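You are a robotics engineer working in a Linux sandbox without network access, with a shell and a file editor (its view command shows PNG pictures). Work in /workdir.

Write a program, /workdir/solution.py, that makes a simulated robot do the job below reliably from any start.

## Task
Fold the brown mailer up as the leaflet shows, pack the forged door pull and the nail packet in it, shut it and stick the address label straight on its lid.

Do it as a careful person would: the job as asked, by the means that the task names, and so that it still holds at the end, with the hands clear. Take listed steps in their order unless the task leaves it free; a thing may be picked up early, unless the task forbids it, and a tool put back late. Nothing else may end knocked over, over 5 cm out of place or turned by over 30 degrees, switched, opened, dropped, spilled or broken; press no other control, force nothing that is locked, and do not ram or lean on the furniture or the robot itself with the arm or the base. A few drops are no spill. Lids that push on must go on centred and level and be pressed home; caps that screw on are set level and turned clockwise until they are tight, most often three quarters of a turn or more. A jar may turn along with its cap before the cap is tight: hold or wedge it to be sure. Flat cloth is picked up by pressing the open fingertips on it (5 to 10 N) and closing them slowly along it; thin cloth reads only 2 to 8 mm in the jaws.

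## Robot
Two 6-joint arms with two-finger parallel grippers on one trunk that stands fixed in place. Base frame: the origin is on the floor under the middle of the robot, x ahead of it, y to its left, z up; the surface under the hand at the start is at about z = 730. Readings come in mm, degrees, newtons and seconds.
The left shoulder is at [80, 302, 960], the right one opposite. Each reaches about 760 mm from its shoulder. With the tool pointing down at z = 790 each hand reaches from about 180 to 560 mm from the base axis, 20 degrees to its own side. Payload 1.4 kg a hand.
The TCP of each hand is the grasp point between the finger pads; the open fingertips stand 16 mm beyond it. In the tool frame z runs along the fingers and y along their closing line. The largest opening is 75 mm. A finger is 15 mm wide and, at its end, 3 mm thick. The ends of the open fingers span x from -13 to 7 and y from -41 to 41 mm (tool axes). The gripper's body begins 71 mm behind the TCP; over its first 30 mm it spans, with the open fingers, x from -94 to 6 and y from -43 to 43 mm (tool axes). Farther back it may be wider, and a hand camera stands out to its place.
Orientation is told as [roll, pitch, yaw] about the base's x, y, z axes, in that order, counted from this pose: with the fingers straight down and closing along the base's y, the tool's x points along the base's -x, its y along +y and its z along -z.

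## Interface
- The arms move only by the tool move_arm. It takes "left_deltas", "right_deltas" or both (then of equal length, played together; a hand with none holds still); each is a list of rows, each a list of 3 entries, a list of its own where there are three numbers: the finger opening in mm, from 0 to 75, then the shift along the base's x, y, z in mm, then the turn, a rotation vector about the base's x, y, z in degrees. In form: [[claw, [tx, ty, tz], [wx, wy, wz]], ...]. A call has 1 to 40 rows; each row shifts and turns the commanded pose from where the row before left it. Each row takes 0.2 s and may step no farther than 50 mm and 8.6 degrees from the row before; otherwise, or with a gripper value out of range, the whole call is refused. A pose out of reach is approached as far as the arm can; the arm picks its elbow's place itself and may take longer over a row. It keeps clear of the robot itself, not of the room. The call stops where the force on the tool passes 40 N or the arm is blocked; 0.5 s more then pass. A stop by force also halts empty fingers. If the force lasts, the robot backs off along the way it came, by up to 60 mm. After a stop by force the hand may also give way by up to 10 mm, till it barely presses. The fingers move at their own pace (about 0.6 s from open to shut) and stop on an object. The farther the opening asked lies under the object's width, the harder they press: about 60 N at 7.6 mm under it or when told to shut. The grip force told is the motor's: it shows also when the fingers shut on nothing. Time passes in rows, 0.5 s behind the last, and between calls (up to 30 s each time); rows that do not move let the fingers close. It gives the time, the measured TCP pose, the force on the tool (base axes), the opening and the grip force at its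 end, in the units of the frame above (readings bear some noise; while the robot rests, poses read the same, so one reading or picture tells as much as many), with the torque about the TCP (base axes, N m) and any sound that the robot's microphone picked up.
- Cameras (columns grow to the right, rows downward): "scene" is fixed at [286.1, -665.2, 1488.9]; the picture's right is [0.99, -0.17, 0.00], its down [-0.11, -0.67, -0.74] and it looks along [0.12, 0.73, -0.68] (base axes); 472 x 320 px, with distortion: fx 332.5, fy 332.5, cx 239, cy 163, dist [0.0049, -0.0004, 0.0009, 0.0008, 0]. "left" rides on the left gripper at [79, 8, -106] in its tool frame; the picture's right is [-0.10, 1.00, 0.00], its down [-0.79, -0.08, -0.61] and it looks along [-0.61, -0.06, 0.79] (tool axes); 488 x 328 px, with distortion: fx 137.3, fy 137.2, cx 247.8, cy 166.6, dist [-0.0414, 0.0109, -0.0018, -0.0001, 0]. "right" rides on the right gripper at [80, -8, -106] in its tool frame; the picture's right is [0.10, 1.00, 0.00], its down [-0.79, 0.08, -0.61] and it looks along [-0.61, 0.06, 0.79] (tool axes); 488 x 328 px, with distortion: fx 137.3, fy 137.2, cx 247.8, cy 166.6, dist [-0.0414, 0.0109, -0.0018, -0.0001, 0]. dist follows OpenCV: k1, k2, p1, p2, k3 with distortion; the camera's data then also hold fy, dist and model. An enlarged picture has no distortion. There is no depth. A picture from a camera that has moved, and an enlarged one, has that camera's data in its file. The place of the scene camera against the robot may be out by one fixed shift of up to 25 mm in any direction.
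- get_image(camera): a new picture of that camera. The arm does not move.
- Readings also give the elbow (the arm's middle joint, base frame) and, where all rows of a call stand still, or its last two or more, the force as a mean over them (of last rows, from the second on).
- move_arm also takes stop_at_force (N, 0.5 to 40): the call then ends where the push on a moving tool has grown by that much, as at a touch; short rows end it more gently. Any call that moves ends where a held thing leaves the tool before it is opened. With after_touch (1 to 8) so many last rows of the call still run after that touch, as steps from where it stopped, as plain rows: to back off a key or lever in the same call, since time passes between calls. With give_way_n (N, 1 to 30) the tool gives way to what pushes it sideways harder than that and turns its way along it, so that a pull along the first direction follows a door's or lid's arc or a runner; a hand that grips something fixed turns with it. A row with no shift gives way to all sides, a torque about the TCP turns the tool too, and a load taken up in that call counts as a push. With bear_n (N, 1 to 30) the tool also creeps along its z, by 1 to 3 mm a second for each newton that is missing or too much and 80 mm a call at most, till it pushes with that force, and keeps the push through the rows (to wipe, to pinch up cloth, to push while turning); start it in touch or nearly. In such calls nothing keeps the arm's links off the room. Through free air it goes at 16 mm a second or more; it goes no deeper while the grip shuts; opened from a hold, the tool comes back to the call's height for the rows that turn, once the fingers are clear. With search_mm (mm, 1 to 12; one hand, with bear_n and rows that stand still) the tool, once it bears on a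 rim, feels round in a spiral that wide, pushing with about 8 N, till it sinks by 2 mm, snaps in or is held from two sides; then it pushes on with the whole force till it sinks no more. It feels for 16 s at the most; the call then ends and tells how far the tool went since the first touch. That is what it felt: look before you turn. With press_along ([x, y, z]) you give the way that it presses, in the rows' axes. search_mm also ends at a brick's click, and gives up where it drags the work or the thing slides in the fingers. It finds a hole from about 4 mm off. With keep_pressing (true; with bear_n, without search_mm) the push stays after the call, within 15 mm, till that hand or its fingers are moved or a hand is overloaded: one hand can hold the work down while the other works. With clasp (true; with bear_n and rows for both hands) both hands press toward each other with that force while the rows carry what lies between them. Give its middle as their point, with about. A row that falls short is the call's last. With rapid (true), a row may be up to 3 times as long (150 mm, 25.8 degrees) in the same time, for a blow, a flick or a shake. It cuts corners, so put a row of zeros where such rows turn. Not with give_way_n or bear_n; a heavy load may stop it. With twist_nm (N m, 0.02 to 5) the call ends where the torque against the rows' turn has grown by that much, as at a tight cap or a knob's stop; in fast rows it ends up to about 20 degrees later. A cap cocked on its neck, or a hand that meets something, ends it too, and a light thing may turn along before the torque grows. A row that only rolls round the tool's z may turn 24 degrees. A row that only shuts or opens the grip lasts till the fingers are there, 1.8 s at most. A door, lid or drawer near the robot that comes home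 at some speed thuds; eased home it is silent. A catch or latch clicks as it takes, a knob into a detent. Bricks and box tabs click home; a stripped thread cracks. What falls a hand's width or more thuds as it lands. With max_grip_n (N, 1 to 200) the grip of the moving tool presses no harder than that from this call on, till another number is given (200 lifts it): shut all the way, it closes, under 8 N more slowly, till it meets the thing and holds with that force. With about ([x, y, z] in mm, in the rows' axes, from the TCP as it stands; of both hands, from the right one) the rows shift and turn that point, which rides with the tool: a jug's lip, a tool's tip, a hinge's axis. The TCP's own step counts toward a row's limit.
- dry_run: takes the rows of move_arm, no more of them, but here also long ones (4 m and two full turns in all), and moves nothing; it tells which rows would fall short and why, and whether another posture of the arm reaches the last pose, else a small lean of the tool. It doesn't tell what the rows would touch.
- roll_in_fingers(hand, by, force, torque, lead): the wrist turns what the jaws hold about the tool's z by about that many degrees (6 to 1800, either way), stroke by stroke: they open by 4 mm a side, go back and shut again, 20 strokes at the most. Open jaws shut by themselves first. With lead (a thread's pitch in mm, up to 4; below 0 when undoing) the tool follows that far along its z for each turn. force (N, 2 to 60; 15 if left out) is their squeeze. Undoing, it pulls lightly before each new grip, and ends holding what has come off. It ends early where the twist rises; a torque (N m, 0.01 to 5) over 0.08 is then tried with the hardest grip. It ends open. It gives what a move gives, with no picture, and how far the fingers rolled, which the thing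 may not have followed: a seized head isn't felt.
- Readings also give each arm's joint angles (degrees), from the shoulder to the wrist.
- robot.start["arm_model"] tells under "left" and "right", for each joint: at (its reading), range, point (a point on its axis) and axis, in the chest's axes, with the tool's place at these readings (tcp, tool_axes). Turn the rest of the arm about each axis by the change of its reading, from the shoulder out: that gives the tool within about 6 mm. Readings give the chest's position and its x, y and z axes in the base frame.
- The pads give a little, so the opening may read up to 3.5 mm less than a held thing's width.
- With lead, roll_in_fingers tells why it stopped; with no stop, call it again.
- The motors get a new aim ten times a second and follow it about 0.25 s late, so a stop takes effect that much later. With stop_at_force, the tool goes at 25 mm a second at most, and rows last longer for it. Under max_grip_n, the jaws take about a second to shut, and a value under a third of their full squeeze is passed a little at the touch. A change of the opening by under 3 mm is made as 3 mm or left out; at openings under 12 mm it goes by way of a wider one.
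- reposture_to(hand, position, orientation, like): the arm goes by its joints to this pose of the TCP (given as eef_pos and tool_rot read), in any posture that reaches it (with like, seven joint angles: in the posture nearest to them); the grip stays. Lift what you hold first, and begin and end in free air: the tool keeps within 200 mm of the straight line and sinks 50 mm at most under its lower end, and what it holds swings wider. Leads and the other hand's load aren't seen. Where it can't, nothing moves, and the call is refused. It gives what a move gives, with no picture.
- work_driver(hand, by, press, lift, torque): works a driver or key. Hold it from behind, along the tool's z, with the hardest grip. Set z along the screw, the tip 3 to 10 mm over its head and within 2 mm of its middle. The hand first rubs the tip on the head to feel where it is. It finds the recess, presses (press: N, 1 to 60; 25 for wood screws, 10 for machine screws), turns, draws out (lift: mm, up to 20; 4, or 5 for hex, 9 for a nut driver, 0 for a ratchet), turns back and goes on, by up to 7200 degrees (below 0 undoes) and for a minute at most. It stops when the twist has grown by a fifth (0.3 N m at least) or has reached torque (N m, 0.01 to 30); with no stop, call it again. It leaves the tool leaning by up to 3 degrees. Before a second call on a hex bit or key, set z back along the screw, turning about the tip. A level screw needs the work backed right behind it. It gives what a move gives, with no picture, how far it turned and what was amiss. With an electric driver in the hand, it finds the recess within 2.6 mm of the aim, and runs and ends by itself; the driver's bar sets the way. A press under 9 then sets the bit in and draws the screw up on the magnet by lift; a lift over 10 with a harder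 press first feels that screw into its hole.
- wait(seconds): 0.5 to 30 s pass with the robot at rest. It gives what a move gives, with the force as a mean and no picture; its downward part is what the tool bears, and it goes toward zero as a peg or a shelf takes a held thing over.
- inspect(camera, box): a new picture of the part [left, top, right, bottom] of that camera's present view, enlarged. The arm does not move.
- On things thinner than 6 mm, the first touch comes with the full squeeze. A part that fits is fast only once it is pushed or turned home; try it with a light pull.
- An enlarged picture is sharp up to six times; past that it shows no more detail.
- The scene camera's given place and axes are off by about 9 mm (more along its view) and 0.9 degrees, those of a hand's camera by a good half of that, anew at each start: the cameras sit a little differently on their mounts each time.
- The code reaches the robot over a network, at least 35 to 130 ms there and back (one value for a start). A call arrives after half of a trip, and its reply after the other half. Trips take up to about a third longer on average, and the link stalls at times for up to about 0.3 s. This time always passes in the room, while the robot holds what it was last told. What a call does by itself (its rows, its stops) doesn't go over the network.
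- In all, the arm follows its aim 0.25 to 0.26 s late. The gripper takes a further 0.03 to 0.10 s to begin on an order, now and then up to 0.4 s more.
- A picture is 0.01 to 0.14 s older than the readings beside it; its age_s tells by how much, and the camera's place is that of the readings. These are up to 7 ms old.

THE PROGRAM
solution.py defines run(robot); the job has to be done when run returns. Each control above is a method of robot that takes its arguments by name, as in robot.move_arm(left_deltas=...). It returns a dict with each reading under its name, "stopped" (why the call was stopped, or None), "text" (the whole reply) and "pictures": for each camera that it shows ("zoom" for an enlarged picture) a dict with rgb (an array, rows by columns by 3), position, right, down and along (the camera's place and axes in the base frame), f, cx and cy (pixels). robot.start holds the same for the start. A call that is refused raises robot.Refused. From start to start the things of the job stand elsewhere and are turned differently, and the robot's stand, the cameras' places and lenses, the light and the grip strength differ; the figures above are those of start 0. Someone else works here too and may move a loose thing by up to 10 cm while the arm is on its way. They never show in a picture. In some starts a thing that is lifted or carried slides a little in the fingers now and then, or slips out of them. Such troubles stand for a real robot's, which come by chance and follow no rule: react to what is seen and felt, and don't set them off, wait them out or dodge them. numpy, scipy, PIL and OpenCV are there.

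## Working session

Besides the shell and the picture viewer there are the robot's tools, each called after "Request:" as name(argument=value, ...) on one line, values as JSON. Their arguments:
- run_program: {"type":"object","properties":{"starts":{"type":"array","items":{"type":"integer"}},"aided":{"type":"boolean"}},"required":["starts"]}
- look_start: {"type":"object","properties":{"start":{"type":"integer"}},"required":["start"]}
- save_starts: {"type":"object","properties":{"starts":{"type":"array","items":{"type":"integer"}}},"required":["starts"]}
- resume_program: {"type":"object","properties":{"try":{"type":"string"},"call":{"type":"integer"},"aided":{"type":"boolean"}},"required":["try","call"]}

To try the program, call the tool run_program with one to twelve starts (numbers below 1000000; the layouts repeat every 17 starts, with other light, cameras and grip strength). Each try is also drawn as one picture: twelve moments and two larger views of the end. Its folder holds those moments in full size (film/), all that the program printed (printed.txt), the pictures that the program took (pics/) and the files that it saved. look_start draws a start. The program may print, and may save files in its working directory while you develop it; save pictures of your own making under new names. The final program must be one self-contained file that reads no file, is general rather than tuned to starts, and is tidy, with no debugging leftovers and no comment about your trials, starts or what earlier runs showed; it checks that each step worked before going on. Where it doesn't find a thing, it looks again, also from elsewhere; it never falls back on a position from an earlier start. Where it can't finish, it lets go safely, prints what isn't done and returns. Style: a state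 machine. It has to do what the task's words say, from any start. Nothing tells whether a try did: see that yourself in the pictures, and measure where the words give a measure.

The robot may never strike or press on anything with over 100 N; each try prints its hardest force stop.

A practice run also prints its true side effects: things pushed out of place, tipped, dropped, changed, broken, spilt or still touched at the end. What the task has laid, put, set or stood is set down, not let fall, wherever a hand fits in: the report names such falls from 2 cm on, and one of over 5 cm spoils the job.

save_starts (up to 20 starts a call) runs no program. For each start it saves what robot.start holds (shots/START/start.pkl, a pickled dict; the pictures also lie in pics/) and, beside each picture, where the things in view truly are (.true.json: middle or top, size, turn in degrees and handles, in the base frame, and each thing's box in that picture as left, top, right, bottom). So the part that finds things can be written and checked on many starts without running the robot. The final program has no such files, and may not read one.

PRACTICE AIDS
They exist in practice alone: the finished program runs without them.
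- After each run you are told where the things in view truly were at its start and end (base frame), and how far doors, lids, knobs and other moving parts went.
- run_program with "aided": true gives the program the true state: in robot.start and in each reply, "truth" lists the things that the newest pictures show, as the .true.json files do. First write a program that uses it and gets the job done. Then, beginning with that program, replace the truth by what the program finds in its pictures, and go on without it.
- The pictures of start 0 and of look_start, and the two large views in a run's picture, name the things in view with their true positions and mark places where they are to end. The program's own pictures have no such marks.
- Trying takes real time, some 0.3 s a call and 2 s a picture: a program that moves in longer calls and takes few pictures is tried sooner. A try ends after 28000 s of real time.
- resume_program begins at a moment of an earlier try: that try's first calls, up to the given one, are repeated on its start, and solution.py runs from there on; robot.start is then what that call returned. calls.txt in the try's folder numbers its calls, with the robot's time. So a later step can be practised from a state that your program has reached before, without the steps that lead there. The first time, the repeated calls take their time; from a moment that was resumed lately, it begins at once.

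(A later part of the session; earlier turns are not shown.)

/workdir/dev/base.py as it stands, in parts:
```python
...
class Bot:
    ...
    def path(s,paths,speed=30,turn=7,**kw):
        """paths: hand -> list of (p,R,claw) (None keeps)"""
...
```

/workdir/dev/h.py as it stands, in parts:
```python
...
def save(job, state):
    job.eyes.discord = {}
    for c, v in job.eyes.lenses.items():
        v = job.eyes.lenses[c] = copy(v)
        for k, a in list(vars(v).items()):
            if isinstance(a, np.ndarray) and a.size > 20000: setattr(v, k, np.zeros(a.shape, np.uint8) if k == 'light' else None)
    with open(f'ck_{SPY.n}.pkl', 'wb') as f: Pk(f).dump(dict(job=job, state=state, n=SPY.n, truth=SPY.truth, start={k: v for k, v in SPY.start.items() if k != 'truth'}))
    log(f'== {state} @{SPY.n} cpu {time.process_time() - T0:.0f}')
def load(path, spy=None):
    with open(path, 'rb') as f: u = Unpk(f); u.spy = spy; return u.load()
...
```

View /workdir/runs/105_start117/film.png

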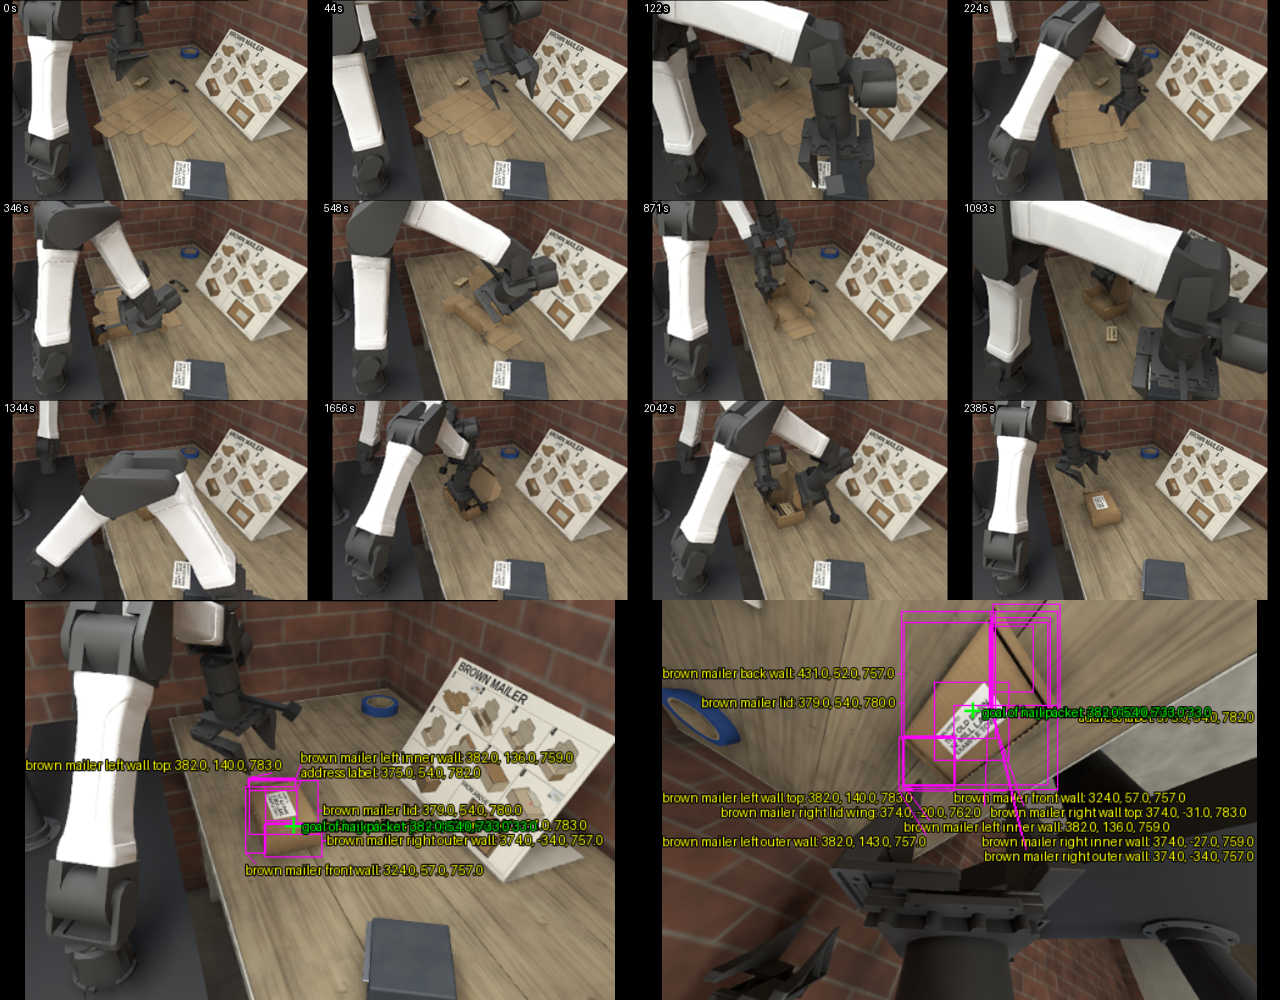

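```bash
cd /workdir && cp solution.py old/final_105.py && cp -r src old/src_105; ls runs/105_start117 runs/105_start117/film; ls runs/105_start117/pics | wc -l; ls runs/105_start117/pics | head -5; head -3 runs/105_start117/calls.txt | cut -c1-300; cat src/j_plan.py
```

```text
runs/105_start117:
calls.txt
film
film.png
pics
printed.txt
solution.py

runs/105_start117/film:
00_0s.png
01_44s.png
02_122s.png
03_224s.png
04_346s.png
05_548s.png
06_871s.png
07_1093s.png
08_1344s.png
09_1656s.png
10_2042s.png
11_2385s.png
624
000_left.json
000_left.png
000_right.json
000_right.png
000_scene.json
1 0.1 s get_image
2 3.8 s move_arm
3 5.5 s move_arm


# ---------------------------------------------------------------- where to work

# A stage's poses, the yaw that suits it, and the hand that works, with the place's mirror at 1.
Stage = namedtuple('Stage', 'poses yaw hand')
STAGES = {'walls': Stage(wall_poses, -180, 'left'), 'side': Stage(side_poses, -90, 'right'),
          'wing': Stage(wing_poses, -90, 'right'), 'tuck': Stage(tuck_poses, -90, 'right'),
          'shut': Stage(shut_poses, -90, 'right')}
# A way to take the label: the hand, the corner, the hand's roll, the fingers' turn toward the label's long side,
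# their slope, and their place across the label.
Pinch = namedtuple('Pinch', 'hand mirror roll turn slope y')
# Points on the outer faces of fingers that are open for the label, in the tool frame.
FINGERS = vec(*[(x, side * (11 + thick), z) for side in (1, -1) for edge, thick, z in (
    (-5, 2, 16), (-12, 4, 8), (-18, 5, 0), (-27, 7, -10), (-34, 10, -18), (-40, 12, -25), (-55, 17, -39))
    for x in np.linspace(edge, 7, 9)])


def hands_of(stage, mirror):
    hand = STAGES[stage].hand
    return (hand, OTHER[hand])[::mirror]


def carried(places, points):
    """Points given for the mailer at the origin, with the mailer at each of these places (x, y, yaw)."""
    return points @ inverse(Rz(places[..., 2])) + places[..., None, :] * [1, 1, 0]


def poses_at(places, goals):
    return (carried(places, np.array([goal.tcp() for goal in goals])),
            Rz(places[:, None, 2]) @ np.array([goal.R for goal in goals]))


def posture(arm, p, R, claw=40):
    """The leeway that an arm has from its limits and from the trunk in these poses, and the balls that cover it."""
    q, room = arm.solve(p, R)
    read = 2 * q - arm.bent(q, arm.errors)
    balls = arm.cover(read, claw)
    trunk = (in_bounds(balls) - RADII).min(-1)
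    return np.minimum(np.minimum(room, arm.room(read)) - 3, trunk / 2), arm.cover(q, claw)


def apart(balls, others):
    return (norm(balls[..., :, None, :] - others[..., None, :, :]) - RADII[:, None] - RADII).min((-1, -2))


def clearance(tree, points, radii=0):
    return (tree.query(points, distance_upper_bound=85)[0].clip(0, 85) - radii).min(-1)


def rim_of(shape):
    return placed(np.r_[0, 0, 0, shape[3:]], RIM_PANEL[::3], RIM[::3])


def assess(rig, stage, mirror, shape, places, trees):
    """The arms' least leeway through a stage at each place, and how far it all keeps from each tree's points."""
    pairs = STAGES[stage].poses(Place(ZERO, 0, mirror))
    leeways, balls = zip(*[posture(rig.arms[hand], *poses_at(places, goals))
                           for hand, goals in zip(hands_of(stage, mirror), zip(*pairs))])
    rim, hands = carried(places, rim_of(shape)), np.concatenate(balls, 1)
    return (np.min(leeways, (0, 2)), apart(*balls).min(1),
            [np.minimum(clearance(tree, rim), clearance(tree, hands, RADII).min(1)) for tree in trees])


class Bench:
    """What stands on the bench, and where there is room to work. `shunned` lists where the step in hand has failed."""

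    def __init__(self, rig, views, places):
        self.rig, self.places, self.edge, self.shunned = rig, places, near_edge(views), []
        self.furniture = furniture(views, places['label'])
        self.pinches = self.best_pinches()

    def fixed(self):
        return np.r_[self.furniture, outline_of('label', self.places['label'])]

    def loose(self):
        return {name: outline_of(name, place) for name, place in self.places.items() if name != 'label'}

    def points(self, without=None):
        return np.concatenate([self.fixed(), *[points for name, points in self.loose().items() if name != without]])

    def stations(self, stage, mirror, shape):
        """Places for a stage, the present one first; the merit of each; and which loose things are in its way."""
        fixed, loose = cKDTree(self.fixed()), {name: cKDTree(points) for name, points in self.loose().items()}
        usual = vec(380, 40, STAGES[stage].yaw if mirror > 0 else 180 - STAGES[stage].yaw)

        def rate(places):
            leeway, gap, (free, *others) = assess(self.rig, stage, mirror, shape, places, [fixed, *loose.values()])
            blocked = {name: room < 12 for name, room in zip(loose, others)}
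            footing = carried(places, grid((-60, 60), (-54, 54), [0]))[..., 0].min(1) - self.edge + 5
            odd = np.hypot(norm((places - usual)[:, :2]) / 60, wrap(places - usual)[:, 2] / 12)
            far = np.hypot(norm((places - shape[:3])[:, :2]) / 150, wrap(places - shape[:3])[:, 2] / 45)
            merit = np.min([leeway, (free - 8) / 2, footing], 0).clip(None, 10) + gap.clip(None, 8) / 2 - odd - far
            if stage == 'shut':
                merit += np.max(list(self.labelling(places).values()), 0) - 8
            shunned = sum(norm(places[:, :2] - xy) < 30 for xy in self.shunned)
            return places, merit - 3 * sum(blocked.values()) - 12 * shunned, blocked

        places = usual + grid(np.arange(-80, 81, 20), np.arange(-180, 281, 20), span(48, 8))
        pairs = STAGES[stage].poses(Place(ZERO, 0, mirror))
        for hand, goals in zip(hands_of(stage, mirror), zip(*pairs)):
            places = places[self.rig.arms[hand].solve(*poses_at(places, goals))[1].min(1) > 2]
        places, merit, _ = rate(np.r_[[shape[:3]], places[clearance(fixed, carried(places, rim_of(shape))) > 8]])
        nearby = places[np.argsort(-merit)[:3], None] + grid(span(7, 7), span(7, 7), span(3, 3))
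        return rate(np.r_[places[:1], nearby.reshape(-1, 3)])

    def best_pinches(self):
        """The best few ways of taking the label from its feeder, each with its merit."""
        label, merits = self.places['label'], {}
        feeder = cKDTree(np.r_[self.furniture, label.world(grid(span(60, 6), range(2, 120, 6), range(0, 76, 6)))])
        for hand, mirror, roll, angle in product(HANDS, (1, -1), (180, 0), [*range(25, 106, 10), 110, 115]):
            L = Place(label.xy, label.yaw, mirror)
            pinches = [Pinch(hand, mirror, roll, angle, slope, y) for slope in (12, 17, 22, 27) for y in (-11, -16)]
            goals = [label_pinch(L, pinch, *step) for pinch in pinches
                     for step in ((0, 75), (30, 75), (36, 95), (8, 105))]
            leeway, balls = posture(self.rig.arms[hand], *poses_at(ZERO[None], goals), 26)
            reach = np.minimum(leeway, clearance(feeder, balls[..., 10:, :], RADII[10:]) + 5).reshape(-1, 4).min(1)
            x, y, z = L.local(np.array([goal.tcp() + FINGERS @ goal.R.T for goal in goals[::4]])).T
            past = np.max([abs(x) - 60, 1 - y, z - 75], 0).min(0)
            odd = vec(*[0.5 * (pinch.slope - 12) - (pinch.y + 11) / 4 for pinch in pinches]) + abs(angle - 65) / 15
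            merit = reach.clip(None, 6) + 2 + (past - 5).clip(None, 0) - odd - 2 * (roll == 0)
            merits[pinches[merit.argmax()]] = merit.max()
        return {pinch: merits[pinch] for pinch in sorted(merits, key=merits.get)[-8:]}

    def labelling(self, places):
        """How well each way of taking the label suits, with the shut box at each of these places."""
        fixed, merits = cKDTree(self.fixed()), {}
        for pinch, merit in self.pinches.items():
            P, arms = Place(ZERO, 0, -SIDE[pinch.hand]), self.rig.arms
            lays = [label_lay(P, pinch, 70, back=20), label_lay(P, pinch, 6), label_lay(P, pinch, 10, out=45)]
            leeway, balls = posture(arms[pinch.hand], *poses_at(places, lays), 10)
            helper = posture(arms[OTHER[pinch.hand]], *poses_at(places, [dab(P, -38, 15), dab(P, 38, 2)]), 24)[0]
            room = np.minimum(np.minimum(leeway, clearance(fixed, balls, RADII)).min(1), helper.min(1))
            merits[pinch] = merit + (room - 8).clip(None, 0)
        return merits

    def way(self, shape, end):
        """Two straight legs that take the mailer to a place, and the loose things that lie in their way."""
        start, rim = shape[:3], rim_of(shape)
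        fixed, loose = cKDTree(self.fixed()), {name: cKDTree(points) for name, points in self.loose().items()}
        detours = grid(span(125, 25), span(175, 25), span(45, 15))
        vias = between(start, end).mean(0) + detours[np.argsort(norm(detours * (1, 1, 3)))]
        least = min(12, clearance(fixed, carried(np.stack([start, end]), rim)).min() - 3)
        vias = vias[(vias[:, 0] > max(self.edge + 40, 270)) & (clearance(fixed, carried(vias, rim)) > least)]
        ways = []
        for via in [end, *vias[:150]]:
            legs = between(start, via), between(via, end)
            swept = carried(np.concatenate(legs), rim)
            if clearance(fixed, swept).min() > least:
                ways.append((legs, [name for name, tree in loose.items() if clearance(tree, swept[2:]).min() < 9]))
                if not ways[-1][1] or len(ways) > 25:
                    break
        if not ways:
            raise Trouble('no way to move the mailer')
        return min(ways, key=lambda way: len(way[1]))

    def parking(self, name, swept):
        """A place to the side for a loose thing, away from these points."""
        side = np.sign(self.places[name].xy[1])
        places = grid(np.arange(self.edge + 90, 520, 20), side * np.arange(380, 521, 20), [0])
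        outline = carried(places, outline_of(name, Place(ZERO, 0))[::5])
        room = np.minimum(clearance(cKDTree(self.points(without=name)), outline), clearance(cKDTree(swept), outline))
        return Place(places[(room + abs(places[:, 1]) / 8 - abs(places[:, 0] - 360) / 30).argmax()], 0)


def between(start, end):
    """Places along the straight way from one to another."""
    step = np.r_[(end - start)[:2], wrap(end[2] - start[2])]
    return start + np.linspace(0, 1, int(norm(step / (12, 12, 3))) + 2)[:, None] * step
```

```bash
cd /workdir && python3 - <<'E'
import json,glob,os,re
import numpy as np
from PIL import Image, ImageDraw
calls=[l.split() for l in open('runs/105_start117/calls.txt')]
t={int(c[0]):float(c[1]) for c in calls}
fs=sorted(glob.glob('runs/105_start117/pics/*.png'),key=lambda f:int(os.path.basename(f).split('_')[0]))
print(json.load(open(fs[100][:-3]+'json')).keys())
out=[]
for f in fs:
    n=int(os.path.basename(f).split('_')[0]); j=json.load(open(f[:-3]+'json'))
    out.append((n,os.path.basename(f)[:-4].split('_')[1],np.round(j['position']).astype(int).tolist()))
print(len(out)); 
print([(c[0],c[1],c[3]) for c in calls if 980<float(c[1])<1700 and c[3] in('get_image','inspect')][::3])
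print([(o[0],o[1][0]) for o in out][::6])
E
```

```text
dict_keys(['position', 'right', 'down', 'along', 'f', 'cx', 'cy', 'age_s'])
312
[('496', '987.0', 'inspect'), ('522', '1050.5', 'inspect'), ('526', '1061.9', 'get_image'), ('542', '1101.9', 'inspect'), ('547', '1108.1', 'get_image'), ('563', '1143.0', 'get_image'), ('579', '1169.1', 'get_image'), ('595', '1195.5', 'get_image'), ('615', '1232.0', 'inspect'), ('620', '1241.7', 'get_image'), ('636', '1270.3', 'get_image'), ('652', '1297.4', 'get_image'), ('668', '1323.5', 'get_image'), ('687', '1361.7', 'inspect'), ('691', '1370.5', 'get_image'), ('708', '1401.8', 'get_image'), ('736', '1449.7', 'get_image'), ('756', '1485.0', 'inspect'), ('762', '1496.1', 'get_image'), ('780', '1543.6', 'inspect'), ('784', '1555.3', 'get_image'), ('800', '1602.7', 'inspect'), ('806', '1620.0', 'inspect'), ('814', '1639.3', 'get_image'), ('825', '1661.0', 'get_image'), ('840', '1691.3', 'inspect')]
[(0, 's'), (10, 'l'), (25, 'l'), (39, 'r'), (54, 'r'), (67, 'z'), (99, 'z'), (129, 'z'), (153, 'z'), (177, 'z'), (214, 'z'), (238, 'z'), (260, 'z'), (297, 'z'), (315, 'z'), (341, 'z'), (370, 'z'), (382, 'z'), (407, 'z'), (426, 'z'), (469, 'z'), (492, 'z'), (515, 'z'), (526, 'z'), (545, 'z'), (579, 'l'), (601, 'r'), (634, 'r'), (668, 'z'), (693, 'r'), (725, 'r'), (759, 'r'), (809, 'z'), (832, 'z'), (845, 'l'), (869, 'z'), (896, 'z'), (913, 'z'), (940, 'z'), (965, 'z'), (985, 'z'), (1010, 'z'), (1032, 'z'), (1049, 'z'), (1070, 'z'), (1090, 'z'), (1113, 'z'), (1133, 'z'), (1153, 'z'), (1176, 'z'), (1200, 'z'), (1221, 'z')]
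```

```bash
cd /workdir && cat dev/env.py; sed -n 1,100p src/i_poses.py; cat src/h_things.py | sed -n 1,128p
```

```text
"""offline environment: exec this"""
import pickle, json, glob, os, sys, time
for f in sorted(glob.glob('/workdir/src/*.py')): exec(compile(open(f).read(), f, 'exec'))
from PIL import Image, ImageDraw
np.set_printoptions(precision=1, suppress=True, linewidth=200)
def start_of(n): return pickle.load(open(f'/workdir/shots/{n}/start.pkl','rb'))
def truth_of(n):
    T={}
    for c in ['scene','left','right']:
        for t in json.load(open(f'/workdir/shots/{n}/pics/000_{c}.true.json'))['things']: T[t['name']]=t
    return T
def montage(ims,cols,path='/workdir/v/m.png',scale=1):
    w=int(max(i.shape[1] for i in ims)*scale); h=int(max(i.shape[0] for i in ims)*scale); W=Image.new('RGB',(w*min(cols,len(ims)),h*((len(ims)+cols-1)//cols)))
    for k,i in enumerate(ims): W.paste(Image.fromarray(i).resize((int(i.shape[1]*scale),int(i.shape[0]*scale)),Image.LANCZOS),((k%cols)*w,(k//cols)*h))
    W.save(path)
class Fake:
    def __init__(s,start): s.start=start
def survey_log(n): return pickle.load(open(glob.glob(f'/workdir/runs/07[23]_start{n}/log.pkl')[0],'rb'))
SURVEYED=[n for n in range(17) if n!=9]
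def views_of(L,rig,eyes):
    V=[]
    for l in L: rig.state=l['state']; V.append(eyes.locate(View(l['pic'],l['cam'],rig)))
    return V
def draw(view,shape,nudge=np.zeros(6),pairs=None,text='',up=1,img=None):
    im=cv2.resize(view.rgb if img is None else img,None,fx=up,fy=up,interpolation=cv2.INTER_CUBIC); e=edges_of(view,shape); uv=view.pixels(placed(shape,RIM_PANEL[e.index],e.flat),nudge)
    for p,b in zip(uv,e.backed): cv2.circle(im,tuple(np.rint((p+.5)*up-.5).astype(int)),int(up>1),(0,255,255) if b else (0,255,0),-1)
    if pairs is not None:
        for p in pairs[1]:
            if np.isfinite(p).all(): cv2.circle(im,tuple(np.rint((p+.5)*up-.5).astype(int)),0,(255,0,0),-1)
    cv2.putText(im,text,(3,14),0,.5,(255,255,0),1); return im
def surveyed(n):
    L=survey_log(n); rig=Rig(Fake(start_of(n))); eyes=Eyes(rig); eyes.unknowns,eyes.wood=pickle.load(open(f'/workdir/v/cal{n}.pkl','rb')); eyes.adopt(eyes.unknowns)
    T=L[-1]['all']; t=T['brown mailer']; A=Place(t['centre'],t['yaw']); B=Place(eyes.flat()[:2],eyes.flat()[2])
    truth={k:Place(B.world(A.local(T[k]['centre']))[:2],T[k]['yaw']+B.yaw-A.yaw) for k in('forged door pull','nail packet','address label')}
    return rig,eyes,views_of(L,rig,eyes),truth
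exec(open('/workdir/dev/h.py').read().split('REAL =')[0])
def load(path,spy=None):
    with open(path,'rb') as f: u=Unpk(f); u.spy=spy; return u.load()
def checkpoints(run): return sorted(int(os.path.basename(f)[3:-4]) for f in glob.glob(f'/workdir/runs/{run}/ck_*.pkl'))
def run_survey(run):
    """rig, eyes, views, truth of a whole run's survey"""
    n=checkpoints(run)[1]; ck=load(f'/workdir/runs/{run}/ck_{n}.pkl'); job=ck['job']; L=[l for l in pickle.load(open(f'/workdir/runs/{run}/log.pkl','rb')) if l['n']<=n]
    T=L[-1]['all']; t=T['brown mailer']; A=Place(t['centre'],t['yaw']); B=Place(job.eyes.flat()[:2],job.eyes.flat()[2])
    return job.rig,job.eyes,views_of(L,job.rig,job.eyes),{k:Place(B.world(A.local(T[k]['centre']))[:2],T[k]['yaw']+B.yaw-A.yaw) for k in('forged door pull','nail packet','address label')}


# ---------------------------------------------------------------- poses of the hands on the mailer

BESIDE = 24     # where a finger meets the front wall beside its notch

# All of them take the mailer's place P. On a side, they are given for +x; the place's mirror gives the other.

def arc(hinge, sense, radius, angle, off=0.0):
    """The point (across, up) that lies `off` the outer face of a panel, which is raised by `angle` about its hinge."""
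    return (hinge + sense * (radius * cos(angle) + off * sin(angle)),
            CARD / 2 + radius * sin(angle) - off * cos(angle))


def poke(P, y, z, lean, x=0):
    """Shut fingers on the middle line, leaning along it."""
    return P.goal((x, y, z), lean=(0, lean))


def at_front(P, y, z):
    """Shut fingers on their way under the front wall. While they are far out, the hand is rolled to need less room."""
    return P.goal((BESIDE, y, z), lean=(0, -55), cam=np.interp(y, (-118, -76), (-40, 0)))


def tuck_edge(P, y, z, lean, claw):
    """The outer one of the open fingers at the tuck flap's edge."""
    return P.goal((0, y, z), lean=(0, lean), claw=claw, finger=(0, 1))


def lid_edge(P, lid, out=0, push=0):
    """The outer one of the open fingers at a wing's edge, beside the tuck flap, with the lid raised by `lid`."""
    way = vec(-0.3, 0.95, 0)
    goal = P.goal(vec(-89, 199, 0) + out * way, lean=(4, 10), cam=8, claw=36, finger=(0, 1), push=-push * way)
    return P.swung(goal, (0, 105, CARD / 2), (1, 0, 0), lid)._replace(R=goal.R)


def lid_root(P, z):
    """Shut fingers on the flat back wall, in line with the push on the wing's edge."""
    return P.goal((-48, 76, z), lean=(0, -28))


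def lid_raised(P, angle, length, pull=0):
    """The grip on the tuck flap that holds the back wall and the lid stretched out at this angle."""
    end = max(45, angle + 5)
    return P.goal((0, 54 + 153 * cos(angle) + length * cos(end), CARD / 2 + 153 * sin(angle) + length * sin(end)),
                  lean=(0, 90 - end), push=(0, pull * cos(angle), pull * sin(angle)))


def on_wall(P, sense, radius, angle, lean, x=0):
    """Shut fingers on the outer face of the front (-1) or back (1) wall."""
    return poke(P, *arc(54 * sense, sense, radius, angle, 3.5), sense * lean, x=x)


def clamp(P, z=14, claw=0, push=0, wall=90, x=-40, lean=-25, cam=180):
    """The jaws astride the front wall, z up from its hinge."""
    return P.goal((x + (z - 14) * tan(lean), -54 - z * cos(wall), z), lean=(lean, wall - 90), cam=cam, claw=claw,
                  push=(0, 0, -push))


def on_ear(P, wall, stand, angle, radius=38):
    """Shut fingers on the outer face of an ear, whose wall stands at `stand` degrees."""
    sense, height = (-1, 14) if wall == 'front' else (1, np.interp(angle, (10, 90, 145), (20, 15, 8)))
    at = folded(wall + ' ear+', (85 + radius, sense * (54 + height), -4), {wall: stand, wall + ' ear+': angle})
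    return by_ear(P, wall, at)


def by_ear(P, wall, at):
    return P.goal(at, lean=(40, -22), cam=-120) if wall == 'front' else P.goal(at, lean=(32, -20), cam=-150)


def on_side(P, x, z, lean, claw=0, toward=-24):
    """The inner finger on a side flap."""
    return P.goal((x, -14, z), lean=(lean, toward), cam=-90, claw=claw, finger=(-1, 0))


def astride_side(P, z, claw, push=0):
    return P.goal((85, -10, z), lean=(np.interp(z, (25, 65), (0, 20)), -22), cam=-90, claw=claw, push=(0, 0, -push))


def on_side_top(P, z, push=0):
    return P.goal((81, -3, z), lean=(32, -8), claw=40, push=(0, 0, -push))


def with_lid(P, goal, lid):
    """A goal that is given for an upright lid, with the lid leaning forward by `lid` degrees."""
    return P.swung(goal, (0, 54, 52.3), (1, 0, 0), lid)


def wing_grip(P, lid, wing, claw, out=0):
    goal = P.goal((99 + out, 54, 112), lean=(38, 0), claw=claw)
    return with_lid(P, P.swung(goal, (77.3, 54, 0), (0, 0, -1), wing), lid)


def wing_clip(P, lid, x, claw, behind):
    """The jaws astride both the lid and its folded wing."""
    return with_lid(P, P.goal((x, 54 + behind - claw / 2, 114), lean=(40, 0), claw=claw), lid)


def tuck_grip(P, lid, tuck, claw, out=0, aside=0):
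    goal = P.goal((30 + aside + out * sin(40), 54, 175 + out * cos(40)), lean=(40, 0), claw=claw)


# ---------------------------------------------------------------- finding the other things

# A patch is a level rounded rectangle on a thing: its middle, its half sizes, the radius added to them, the mix
# of brightness, redness and yellowness that is about 1 more inside it, and its sides (-x, +x, -y, +y) that show.
Patch = namedtuple('Patch', 'middle half radius mix sides')
# A thing has patches, the least score that counts, the weakest side's part in that score, and a bounding box.
Thing = namedtuple('Thing', 'patches least strict low high')
WHOLE_BENCH = (420, 0), (260, 540)
THINGS = {
    'pull': Thing([Patch((-48, 0, 3), (0, 0), 14, (-2, 0, 0), (0, 2, 3)),
                   Patch((48, 0, 3), (0, 0), 14, (-2, 0, 0), (1, 2, 3)),
                   Patch((0, 0, 21), (40, 0), 5, (-2, 0, 0), (2, 3))], 0.55, 0, (-67, -15, 0), (67, 15, 30)),
    'packet': Thing([Patch((0, 0, 18), (37.5, 18), 0, (2.5, -8, 3), (0, 1, 2, 3))],
                    0.52, 0.5, (-38, -18, 0), (38, 18, 18)),
    'label': Thing([Patch((0, 0, 75), (44.5, 22.5), 0, (1.3, -1, -1), (0, 1, 2, 3)),
                    Patch((0, 60, 75), (59, 56), 0, (-0.5, -2, -2), (0, 1, 3))], 0.4, 0, (-60, -23, 0), (60, 120, 76)),
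    'held label': Thing([Patch((0, 0, 0), (37.3, 22.5), 0, (0.5, -3, -2), (0, 1, 2, 3))], 0.3, 0, None, None),
    'stuck label': Thing([Patch((0, 0, 0), (44.5, 22.5), 0, (0.5, -3, -2), (0, 1, 2, 3))], 0.5, 0, None, None)}
THINGS['boxed packet'] = THINGS['packet']
THINGS['boxed pull'] = THINGS['pull']._replace(
    patches=[patch._replace(mix=(0, -2, -2)) for patch in THINGS['pull'].patches])


def mosaic(views, points):
    """Brightness, redness and yellowness against the wood's at these points: the median of the views that see them."""
    layers = []
    for view in views:
        seen = sample(np.dstack([view.light, view.red, view.yellow, view.depth]), view.pixels(points))
        sight = view.position - points
        far = norm(sight)
        good = (seen[..., 3] > far) & (far < 650) & (sight[..., 2] > 0.3 * far)
        layers.append(np.where(good[..., None], seen[..., :3] - view.wood, np.nan))
    layers = np.sort(layers, 0)
    count = np.isfinite(layers).sum(0)
    return np.take_along_axis(layers, np.stack([(count - 1) // 2, count // 2]), 0).mean(0)


def plane(xs, ys, height):
    return grid(xs, ys, [TABLE]).reshape(len(xs), len(ys), 3) + np.multiply.outer(height, UP)


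def open_bench(views, xs, ys):
    """From 0 to 1: how far what lies round each of these points looks like the bench or like card."""
    light, red, yellow = np.moveaxis(mosaic(views, plane(xs, ys, 0)), -1, 0)
    plain = (red + yellow > -0.06) & (red < 0.16) & (light > -1.1) & (light < 0.3)
    share, seen = (ndimage.gaussian_filter(1.0 * cells, 40 / (xs[1] - xs[0])) for cells in (plain, np.isfinite(light)))
    return np.clip((share / seen.clip(0.01) - 0.45) / 0.25, 0, 1)


def without_lows(image, window):
    """An image with its gaps at 0, and cut off a little under its local median: a shadow makes no contrast."""
    seen = np.isfinite(image)
    levels = np.where(seen, image, np.median(image[seen]) if seen.any() else 0) * 20 + 128
    usual = (cv2.medianBlur(levels.clip(0, 255).astype(np.uint8), min(window, 199) | 1) - 128.0) / 20
    return np.where(seen, np.maximum(image, usual - 0.45), 0).astype(np.float32)


def find(views, name, xs, ys, yaws, floor=0, weight=1):
    """The place among these that looks most like a thing, and how well it does, from 0 to 1."""
    patches, strict, cell = THINGS[name].patches, THINGS[name].strict, xs[1] - xs[0]
    images = [mosaic(views, plane(xs, ys, floor + patch.middle[2])) @ patch.mix for patch in patches]
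    scores, weakest = np.zeros((len(yaws), len(xs), len(ys))), np.ones((len(yaws), len(xs), len(ys)))
    for patch, image in zip(patches, images):
        offsets = span(norm(vec(*patch.middle[:2])) + norm(vec(*patch.half)) + patch.radius + 12, cell)
        seen, image = np.isfinite(image).astype(np.float32), without_lows(image, len(offsets))
        for score, least, yaw in zip(scores, weakest, yaws):
            local = (plane(offsets, offsets, 0) @ Rz(yaw) - patch.middle)[..., :2]
            beyond = abs(local) - patch.half
            outside = norm(beyond.clip(0)) + beyond.max(-1).clip(None, 0) - patch.radius
            band = outside * np.exp(-0.5 * (outside / (1.5 + cell)) ** 2)
            side = np.where(beyond[..., 0] > beyond[..., 1], local[..., 0] > 0, 2 + (local[..., 1] > 0))
            for k in patch.sides:
                kernels = [(sign * band * (side == k)).clip(0).astype(np.float32) for sign in (-1, 1)]
                (inner, a), (outer, b) = (
                    [cv2.filter2D(values, -1, kernel / kernel.sum(), borderType=cv2.BORDER_CONSTANT)
                     for values in (image, seen)] for kernel in kernels)
                contrast, share = np.tanh(inner / a.clip(0.01) - outer / b.clip(0.01)), np.minimum(a, b)
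                score += contrast * share
                np.minimum(least, 0.5 + (contrast - 0.5) * share, out=least)
    scores = weight * ((1 - strict) * scores / sum(len(patch.sides) for patch in patches) + strict * weakest)
    turned, i, j = np.unravel_index(scores.argmax(), scores.shape)
    return Place((xs[i], ys[j]), yaws[turned]), scores.max()


def seek(views, name, middle, reach):
    """Searches a part of the bench for a thing; gives its place, or None."""
    xs, ys = (at + span(far, 4) for at, far in zip(middle, reach))
    there = norm(plane(xs, ys, 0)[..., :2] - middle) < 30
    turns, weight = (360, 1) if name == 'label' else (180, np.maximum(open_bench(views, xs, ys), there))
    rough, score = find(views, name, xs, ys, np.arange(0, turns, 7.5), weight=weight)
    if score < THINGS[name].least:
        return None
    xs, ys = (at + span(140 if name == 'label' else 85, 1) for at in rough.xy)
    return find(views, name, xs, ys, rough.yaw + span(8, 1))[0]


def has_moved(views, name, place):
    """Whether a thing is seen clearly better somewhere else than where it was."""
    xs, ys = (at + span(111, 3) for at in place.xy)
    there = norm(plane(xs, ys, 0)[..., :2] - place.xy) < 10
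    best = find(views, name, xs, ys, np.arange(0, 180, 7.5))[1]
    return best > max(THINGS[name].least, find(views, name, xs, ys, place.yaw + span(8, 4), weight=there)[1] + 0.1)


def outline_of(name, place):
    """Points that fill a thing."""
    low, high = THINGS[name].low, THINGS[name].high
    return place.world(grid(*[np.linspace(a, b, int((b - a) / 9) + 2) for a, b in zip(low, high)]))


def furniture(views, feeder):
    """Points that fill whatever stands at the back of the bench. It is taken to rise steeply from its foot."""
    cells = plane(np.arange(480, 820, 5), np.arange(-650, 650, 5), 0)
    _, red, yellow = np.moveaxis(mosaic(views, cells), -1, 0)
    foreign = (red + yellow < -0.17) & (norm(feeder.local(cells)[..., :2] - (0, 85)) > 150)
    behind = np.maximum.accumulate(ndimage.binary_opening(foreign, np.ones((3, 9))), 0).cumsum(0) * 5.0
    return np.concatenate([cells[(behind > 0) & (behind > z / 2)] + z * UP for z in range(0, 340, 12)])


def near_edge(views):
    """The x at which the bench begins."""
    xs = np.arange(330, 130, -4)
    seen = mosaic(views, plane(xs, np.r_[-480:-200:8, 250:530:8], 0))
    wooden = (norm(seen[..., 1:]) < 0.05) & (abs(seen[..., 0] - seen[:5, :, 0].mean(0)) < 0.25)
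    share = wooden.sum(1) / np.maximum(np.isfinite(seen[..., 0]).sum(1), 1)
    return xs[np.minimum.accumulate(share > 0.6 * share[:8].mean()).sum() - 1]
```

```bash
cd /workdir && python3 - <<'E'
import json,glob,os
import numpy as np
from PIL import Image, ImageDraw
fs=sorted(glob.glob('runs/105_start117/pics/*.png'),key=lambda f:int(os.path.basename(f).split('_')[0]))
sel=[f for f in fs if 520<int(os.path.basename(f).split('_')[0])<835 and 'zoom' not in f and 'scene' not in f]
print([os.path.basename(f)[:5] for f in sel])
sel=sel[::2][:24]
W=Image.new('RGB',(6*244,4*164))
for k,f in enumerate(sel):
    im=Image.open(f).resize((244,164)); j=json.load(open(f[:-3]+'json')); ImageDraw.Draw(im).text((2,2),os.path.basename(f)[:5]+str(np.round(j['position']).astype(int)),fill=(255,255,0)); W.paste(im,((k%6)*244,(k//6)*164))
W.save('v/m.png')
E
```

```text
['544_r', '574_l', '576_l', '579_l', '596_r', '598_r', '601_r', '612_r', '614_r', '618_r', '629_r', '631_r', '634_r', '645_r', '647_r', '650_r', '671_r', '673_r', '676_r', '687_r', '689_r', '693_r', '704_r', '706_r', '709_r', '720_r', '722_r', '725_r', '744_r', '746_r', '759_r', '761_r', '775_r', '777_r', '790_r', '792_r', '815_r', '817_r']
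```

View /workdir/v/m.png

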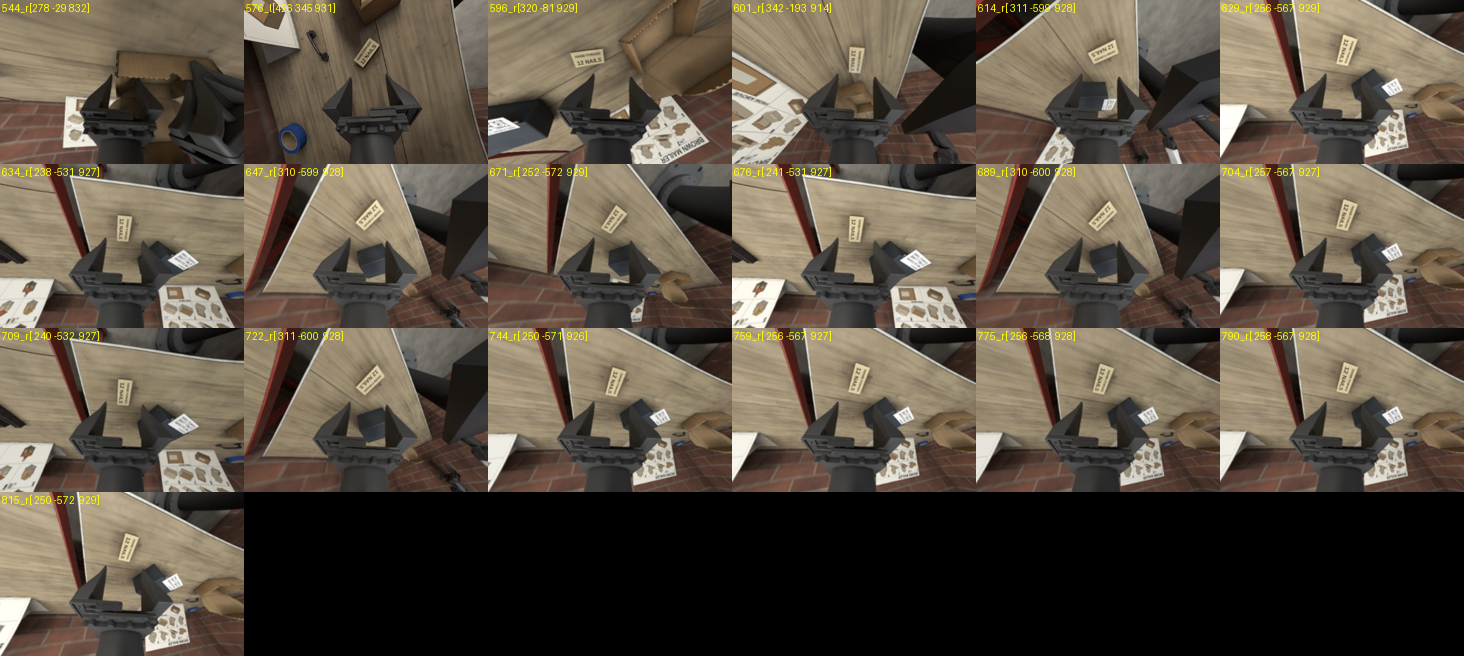

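```bash
cd /workdir && export OMP_NUM_THREADS=1 && cat src/b_arm.py | sed -n 1,135p; cat dev/mock.py; ls runs | grep -E "^099" | tr '\n' ' '; grep "==" runs/099_start53/trace.txt | tr '\n' ' '
```

```text
# ---------------------------------------------------------------- arms

JOINTS = [0, 1, 3, 4, 5, 6]
JOINT_STIFFNESS = vec(250, 300, 300, 30, 25, 9)     # of the motors, N m per radian
LAG = vec(0.07, 0.25, 0.2, 0.45, 0.55, 0.5)         # by which friction makes each joint trail, degrees
MOST_DROOP = 2.5                                    # a joint that rests farther off has been given another aim
FLEX = vec(0.05, 0.05, 0.15, 0.35, 0.35, 0.35)      # behind the encoders, degrees per N m
# An arm's errors: joint offsets, sag under its weight, play, and the shift and turn of its root and its camera.
OFFSET, SAG, PLAY, ROOT, MOUNT = (slice(first, first + 6) for first in range(0, 30, 6))
USUAL_ERRORS = np.r_[0, -1, 0.5, 0.2, -0.3, -0.3, 0, 0.08, 0.12, 0.36, 0.11, 0.1, 0, 0, 0, 0.08, 0.06, 0.7,
                     9, 0, -1, 0, -0.1, 0, np.zeros(6)]
ERROR_SPREAD = np.r_[0.9, 0.9, 0.9, 2.2, 2.2, 2.2, 0.01, 0.05, 0.1, 0.15, 0.15, 0.2, 0.01, 0.01, 0.01, 0.1, 0.1, 0.4,
                     7, 6, 3, 0.15, 0.15, 0.4, 5, 5, 5, 0.5, 0.5, 0.5]
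# Balls that cover the gripper: centre in the tool frame, radius, and the side to which they open.
GRIPPER = vec(*[(*ball, side) for side in (1, -1) for ball in (
    (1, 0, 12, 5), (-5, 0, -6, 12), (-15, 0, -28, 20), (-30, 0, -52, 24), (-70, 0, -56, 18))],
    *[(x, y, -84, 15, 0) for x in (-8, -44, -80) for y in (29, -29)],
    (-43, 0, -115, 32, 0), (35, 0, -125, 10, 0), (86, 0, -122, 19, 0))
RADII = np.r_[GRIPPER[:, 3], 34, 33, 50, 33, 26]


def in_bounds(points):
    """About how far points lie from the room that the robot keeps free round its trunk, and from the bench's ends."""
    x, y, z = np.moveaxis(points, -1, 0)
    return np.minimum(np.max([x - 165, abs(y) - 430, z - 960], 0), 665 - abs(y))


class Arm:
    """Kinematics of one arm, and the map between its readings and where it truly is. All of it takes batches."""

    def __init__(self, start, hand):
        model = start['arm_model'][hand]
        chest, origin = np.array(start['chest axes']).T, np.array(start['chest position'])
        self.q0 = np.array(model['at'])[JOINTS]
        self.range = np.array(model['range'])[JOINTS]
        self.points = np.array(model['point'])[JOINTS] @ chest.T + origin
        self.axes = unit(np.array(model['axis'])[JOINTS] @ chest.T)
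        self.p0 = chest @ model['tcp'] + origin
        self.R0 = turn(turn_of(chest @ np.array(model['tool_axes']).T))
        P, A = self.points, self.axes
        wrist = P[4] + A[4] * ((P[5] - P[4]) @ A[4])
        self.shoulder = P[0]
        self.lengths = norm((P[1] - P[0])[:2]), norm(P[2] - P[1]), norm(P[3] - P[2]), norm(wrist - P[3])
        self.wrist = self.R0.T @ (wrist - self.p0)
        self.zero = np.zeros(6)
        self.zero = self.q0 - self.solve(self.p0, self.R0)[0]
        self.errors = USUAL_ERRORS.copy()

    def forward(self, q):
        """TCP, tool axes, joint axes and points on them."""
        R, t, axes, points = np.broadcast_to(np.eye(3), (*q.shape[:-1], 3, 3)), ZERO, [], []
        for k, (axis, point) in enumerate(zip(self.axes, self.points)):
            axes.append(R @ axis)
            points.append(R @ point + t)
            R = R @ about(axis, q[..., k] - self.q0[k])
            t = points[-1] - R @ point
        return R @ self.p0 + t, R @ self.R0, np.stack(axes, -2), np.stack(points, -2)

    def solve(self, p, R):
        """Joint angles, and the room that is left to the nearest limit in about degrees."""
        r0, l1, l2, l3 = self.lengths
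        sense = np.sign(self.axes[0, 2])
        wrist = p + R @ self.wrist
        out = unit((wrist - self.shoulder) * [1, 1, 0])
        z = R[..., 2]
        side = np.arcsin(np.clip(dot(z, np.cross(UP, out)), -1, 1))
        pitch = np.arctan2(dot(z, out), z[..., 2]) % (2 * np.pi)
        s, c = np.sin(pitch)[..., None], np.cos(pitch)[..., None]
        across = s * UP - c * out
        reach = wrist - l3 * (s * out + c * UP) - vec(*self.shoulder[:2], self.points[1, 2]) - r0 * out
        length = np.minimum(norm(reach), l1 + l2 - 1e-6)
        bend = np.arccos(np.clip((length ** 2 - l1 ** 2 - l2 ** 2) / (2 * l1 * l2), -1, 1))
        lift = np.arctan2(dot(reach, out), reach[..., 2]) - np.arcsin(np.minimum(l2 * np.sin(bend) / length, 1))
        roll = np.arctan2(dot(R[..., 1], across), -dot(R[..., 0], across))
        q = self.zero + np.degrees(np.stack([sense * np.radians(azimuth(out)), lift, bend, pitch - lift - bend,
                                             -sense * side, sense * roll], -1))
        return q, np.minimum(self.room(q), 0.7 * (l1 + l2 - norm(reach)))

    def room(self, q):
        return np.minimum(q - self.range[:, 0], self.range[:, 1] - q).min(-1)

    def cover(self, q, claw):
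        """Centres of the balls that cover the gripper, the wrist and the forearm's end."""
        p, R, _, P = self.forward(q)
        wrist, knuckle = p + R @ self.wrist, P[..., 3, :]
        back = unit(P[..., 2, :] - knuckle)
        links = [wrist, wrist + 70 * unit(P[..., 4, :] - wrist), *[knuckle + k * back for k in (-9, 70, 130)]]
        gripper = GRIPPER[:, :3] + GRIPPER[:, 4:] * vec(0, claw / 2, 0)
        return np.concatenate([p[..., None, :] + gripper @ inverse(R), np.stack(links, -2)], -2)

    def torques(self, q, load=ZERO):
        """Joint torques from the arm's weight and from a load at the TCP."""
        p, R, A, P = self.forward(q)
        masses = [(1, 1.3, P[..., 1:3, :].mean(-2)), (2, 1.0, P[..., 2:4, :].mean(-2)), (3, 0.45, P[..., 4, :]),
                  (4, 0.4, P[..., 5, :]), (5, 0.6, p + R @ vec(-43, 0, -90))]
        weight = sum(dot(A, np.cross(centre[..., None, :] - P, -9.81e-3 * mass * UP)) * (np.arange(6) <= link)
                     for link, mass, centre in masses)
        return weight, dot(A, np.cross(p[..., None, :] - P, load / 1000))

    def bent(self, q, errors, load=ZERO):
        """The true joint angles at these readings."""
        weight, extra = self.torques(q, load)
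        return (q + errors[..., OFFSET] + errors[..., SAG] * weight + FLEX * extra
                + errors[..., PLAY] * np.tanh((weight + extra) / 0.03))

    def truly(self, q, errors, load=ZERO):
        """Where the tool truly is at these readings."""
        p, R = self.forward(self.bent(q, errors, load))[:2]
        swing, middle = turn(errors[..., ROOT][..., 3:]), vec(380, 0, TABLE)
        return apply(swing, p - middle) + middle + errors[..., ROOT][..., :3], swing @ R

    def aimed(self, goal):
        """The pose that is read when the tool truly is at a goal."""
        p, R = goal.tcp(), goal.R
        for _ in range(4):
            q, room = self.solve(p, R)
            if room < -15:
                raise OutOfReach('a pose is out of reach')
            got, axes = self.truly(q, self.errors)
            p, R = p + goal.tcp() - got, goal.R @ axes.T @ R
        return p, R

    def reading(self, goal):
        """The joint angles to aim at for a goal. A hand that would come too near the trunk leans away about its tip."""
        p, R = self.aimed(goal)
        balls = self.cover(self.solve(p, R)[0], goal.claw)
        lack = np.where(balls[:, 0] < 230, 4 + RADII - in_bounds(balls), 0)
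        if lack.max() > 0:
            away = np.cross(balls[lack.argmax()] - goal.p, (1, 0, 0))
            p, R = self.aimed(goal._replace(R=about(unit(away), min(12, np.degrees(lack.max() / norm(away)))) @ goal.R))
        q = self.solve(p, R)[0]
        _, _, A, P = self.forward(q)
        return q + np.degrees(dot(A, np.cross(p + R @ goal.tip - P, goal.push / 1000)) / JOINT_STIFFNESS)
"""kinematic dry run of src on surveyed layouts: python3 dev/mock.py START..."""
exec(open('/workdir/dev/env.py').read())
import traceback, inspect as I
from multiprocessing import Pool
def log(*a): pass
class Refused(Exception): pass
def where(): return '/'.join(f'{f.name}:{f.lineno}' for f in [f for f in traceback.extract_stack() if '/src/x' in f.filename or '/src/y' in f.filename][-2:])
class Mock:
    Refused=Refused
    def __init__(s,n):
        s.start=start_of(n); s.A={h:Arm(s.start,h) for h in HANDS}; s.n=0; s.bad={}
        s.P={h:(np.array(s.start[h+'_eef_pos']),Rotation.from_euler('xyz',s.start[h+'_tool_rot'],degrees=True).as_matrix()@DOWN) for h in s.A}
        s.r={k:v for k,v in s.start.items() if k!='arm_model'}; s.r['pictures']={}
    def move_arm(s,**k):
        s.r=dict(s.r); s.n+=1; H=[h for h in s.A if k.get(h+'_deltas')]; n=len(k[H[0]+'_deltas']); assert 1<=n<=40; w0=where()
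        fr=[f.frame for f in I.stack(0) if f.function=='transfer']; wd=PACKING[fr[0].f_locals['name']].width if fr else 2
        for i in range(n):
            for h in H:
                c,d,w=k[h+'_deltas'][i]; assert 0<=c<=75 and np.linalg.norm(d)<=50.001 and np.linalg.norm(w)<=8.6,(c,d,w)
                s.P[h]=(s.P[h][0]+d,turn(w)@s.P[h][1]); s.r[h+'_gripper_width']=max(c,wd)
            if i%2 and i<n-1: continue
            S={h:s.A[h].solve(*s.P[h]) for h in s.A}; B={h:s.A[h].cover(S[h][0],s.r[h+'_gripper_width']) for h in s.A}
            v={'gap':apart(B['left'],B['right'])+10}
            for h in H:
                v['room '+h]=S[h][1]-1; v['body '+h]=(B[h][:,0]-RADII+1000*(B[h][:,2]>980)).min()-160
                a=s.job.rig.arms[h]; v['fixed '+h]=clearance(s.fixed,a.cover(a.bent(S[h][0],a.errors),s.r[h+'_gripper_width']),RADII)
            for a,b in v.items():
                if b<0 and b<s.bad.get((w0,a),0): s.bad[w0,a]=round(b)
        for h in H:
            p,R=s.P[h]; s.r[h+'_eef_pos']=p.tolist(); s.r[h+'_tool_rot']=Rotation.from_matrix(R@DOWN).as_euler('xyz',degrees=True).tolist(); s.r[h+'_wrist_force']=[0,0,-0.9*s.job.rig.goal[h].push[2]]
        s.r['heard']='click'; s.r['t']+=.6+.2*n; return s.r
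    def dry_run(s,**k): return {'text':''}
    def wait(s,seconds): s.n+=1; s.r['t']+=seconds; return s.r
def look(self,expected,slide=8,clear=False):
    for k,v in expected.items(): self.shape[AT[k]]=v
    return []
Tracker.look=look; Eyes.take=lambda s,c,*a:None
def one(n):
    global seek
    m=Mock(n); job=m.job=Job(m); rig,eyes,V,T=surveyed(n); job.eyes.adopt(eyes.unknowns); W=pickle.load(open(f'/workdir/v/map{n}.pkl','rb'))[1]; t0=time.process_time()
    job.bench=Bench(job.rig,[v for v in V if v.camera!='scene'],{k:Place(*v) for k,v in W.items()}); job.tracker=Tracker(job.eyes); job.attempt=0; m.fixed=cKDTree(job.bench.fixed())
    seek=lambda views,name,*a,**k: job.bench.places[name]; state='curl_lid'; o=[]
    for f in ('drag','carry','transfer'):
        def wrapf(*a,f=f,g=getattr(job,f),**k): o.append(f[0].upper()); return g(*a,**k)
        setattr(job,f,wrapf)
    try:
        while state!='done':
            o.append(' '+state[:2]); state=getattr(job,state)()
    except Trouble as e:
        tb=e.__traceback__
        while tb.tb_next: tb=tb.tb_next
        L=tb.tb_frame.f_locals
        if 'ends' in L: o.append(f"{L['ends']} {job.rig.gaps(L['hand'],np.linspace(*L['ends'],6),L['claw']).round()}")
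        o.append(f' TROUBLE {e} {[(f.name,f.lineno) for f in traceback.extract_tb(e.__traceback__)[1:-1]]} {job.tracker.shape[:3]}')
    return f"{n} {''.join(o)} | {m.n} calls {m.r['t']:.0f}s cpu {time.process_time()-t0:.0f} {m.bad or ''}"
for r in Pool(2).imap(one,[int(a) for a in sys.argv[1:]] or SURVEYED): print(r,flush=True)
099_start39 099_start40 099_start42 099_start43 099_start45 099_start47 099_start48 099_start49 099_start50 099_start51 099_start53 099_start55 == survey @0 cpu 0 == curl_lid @48 cpu 55 == front_wall @150 cpu 108 == raise_lid @204 cpu 116 == back_wall @227 cpu 125 == ears @281 cpu 144 == side_wall @342 cpu 192 == ears @390 cpu 209 == side_wall @453 cpu 251 == pack @501 cpu 268 == pack @542 cpu 309 == pack @562 cpu 327 == wing @588 cpu 351 == wing @630 cpu 372 == tuck @673 cpu 392 == shut @716 cpu 418 == take_label @780 cpu 473 == stick_label @796 cpu 483 == smooth_label @828 cpu 495 == check_label @839 cpu 496 == done @846 cpu 499 
```

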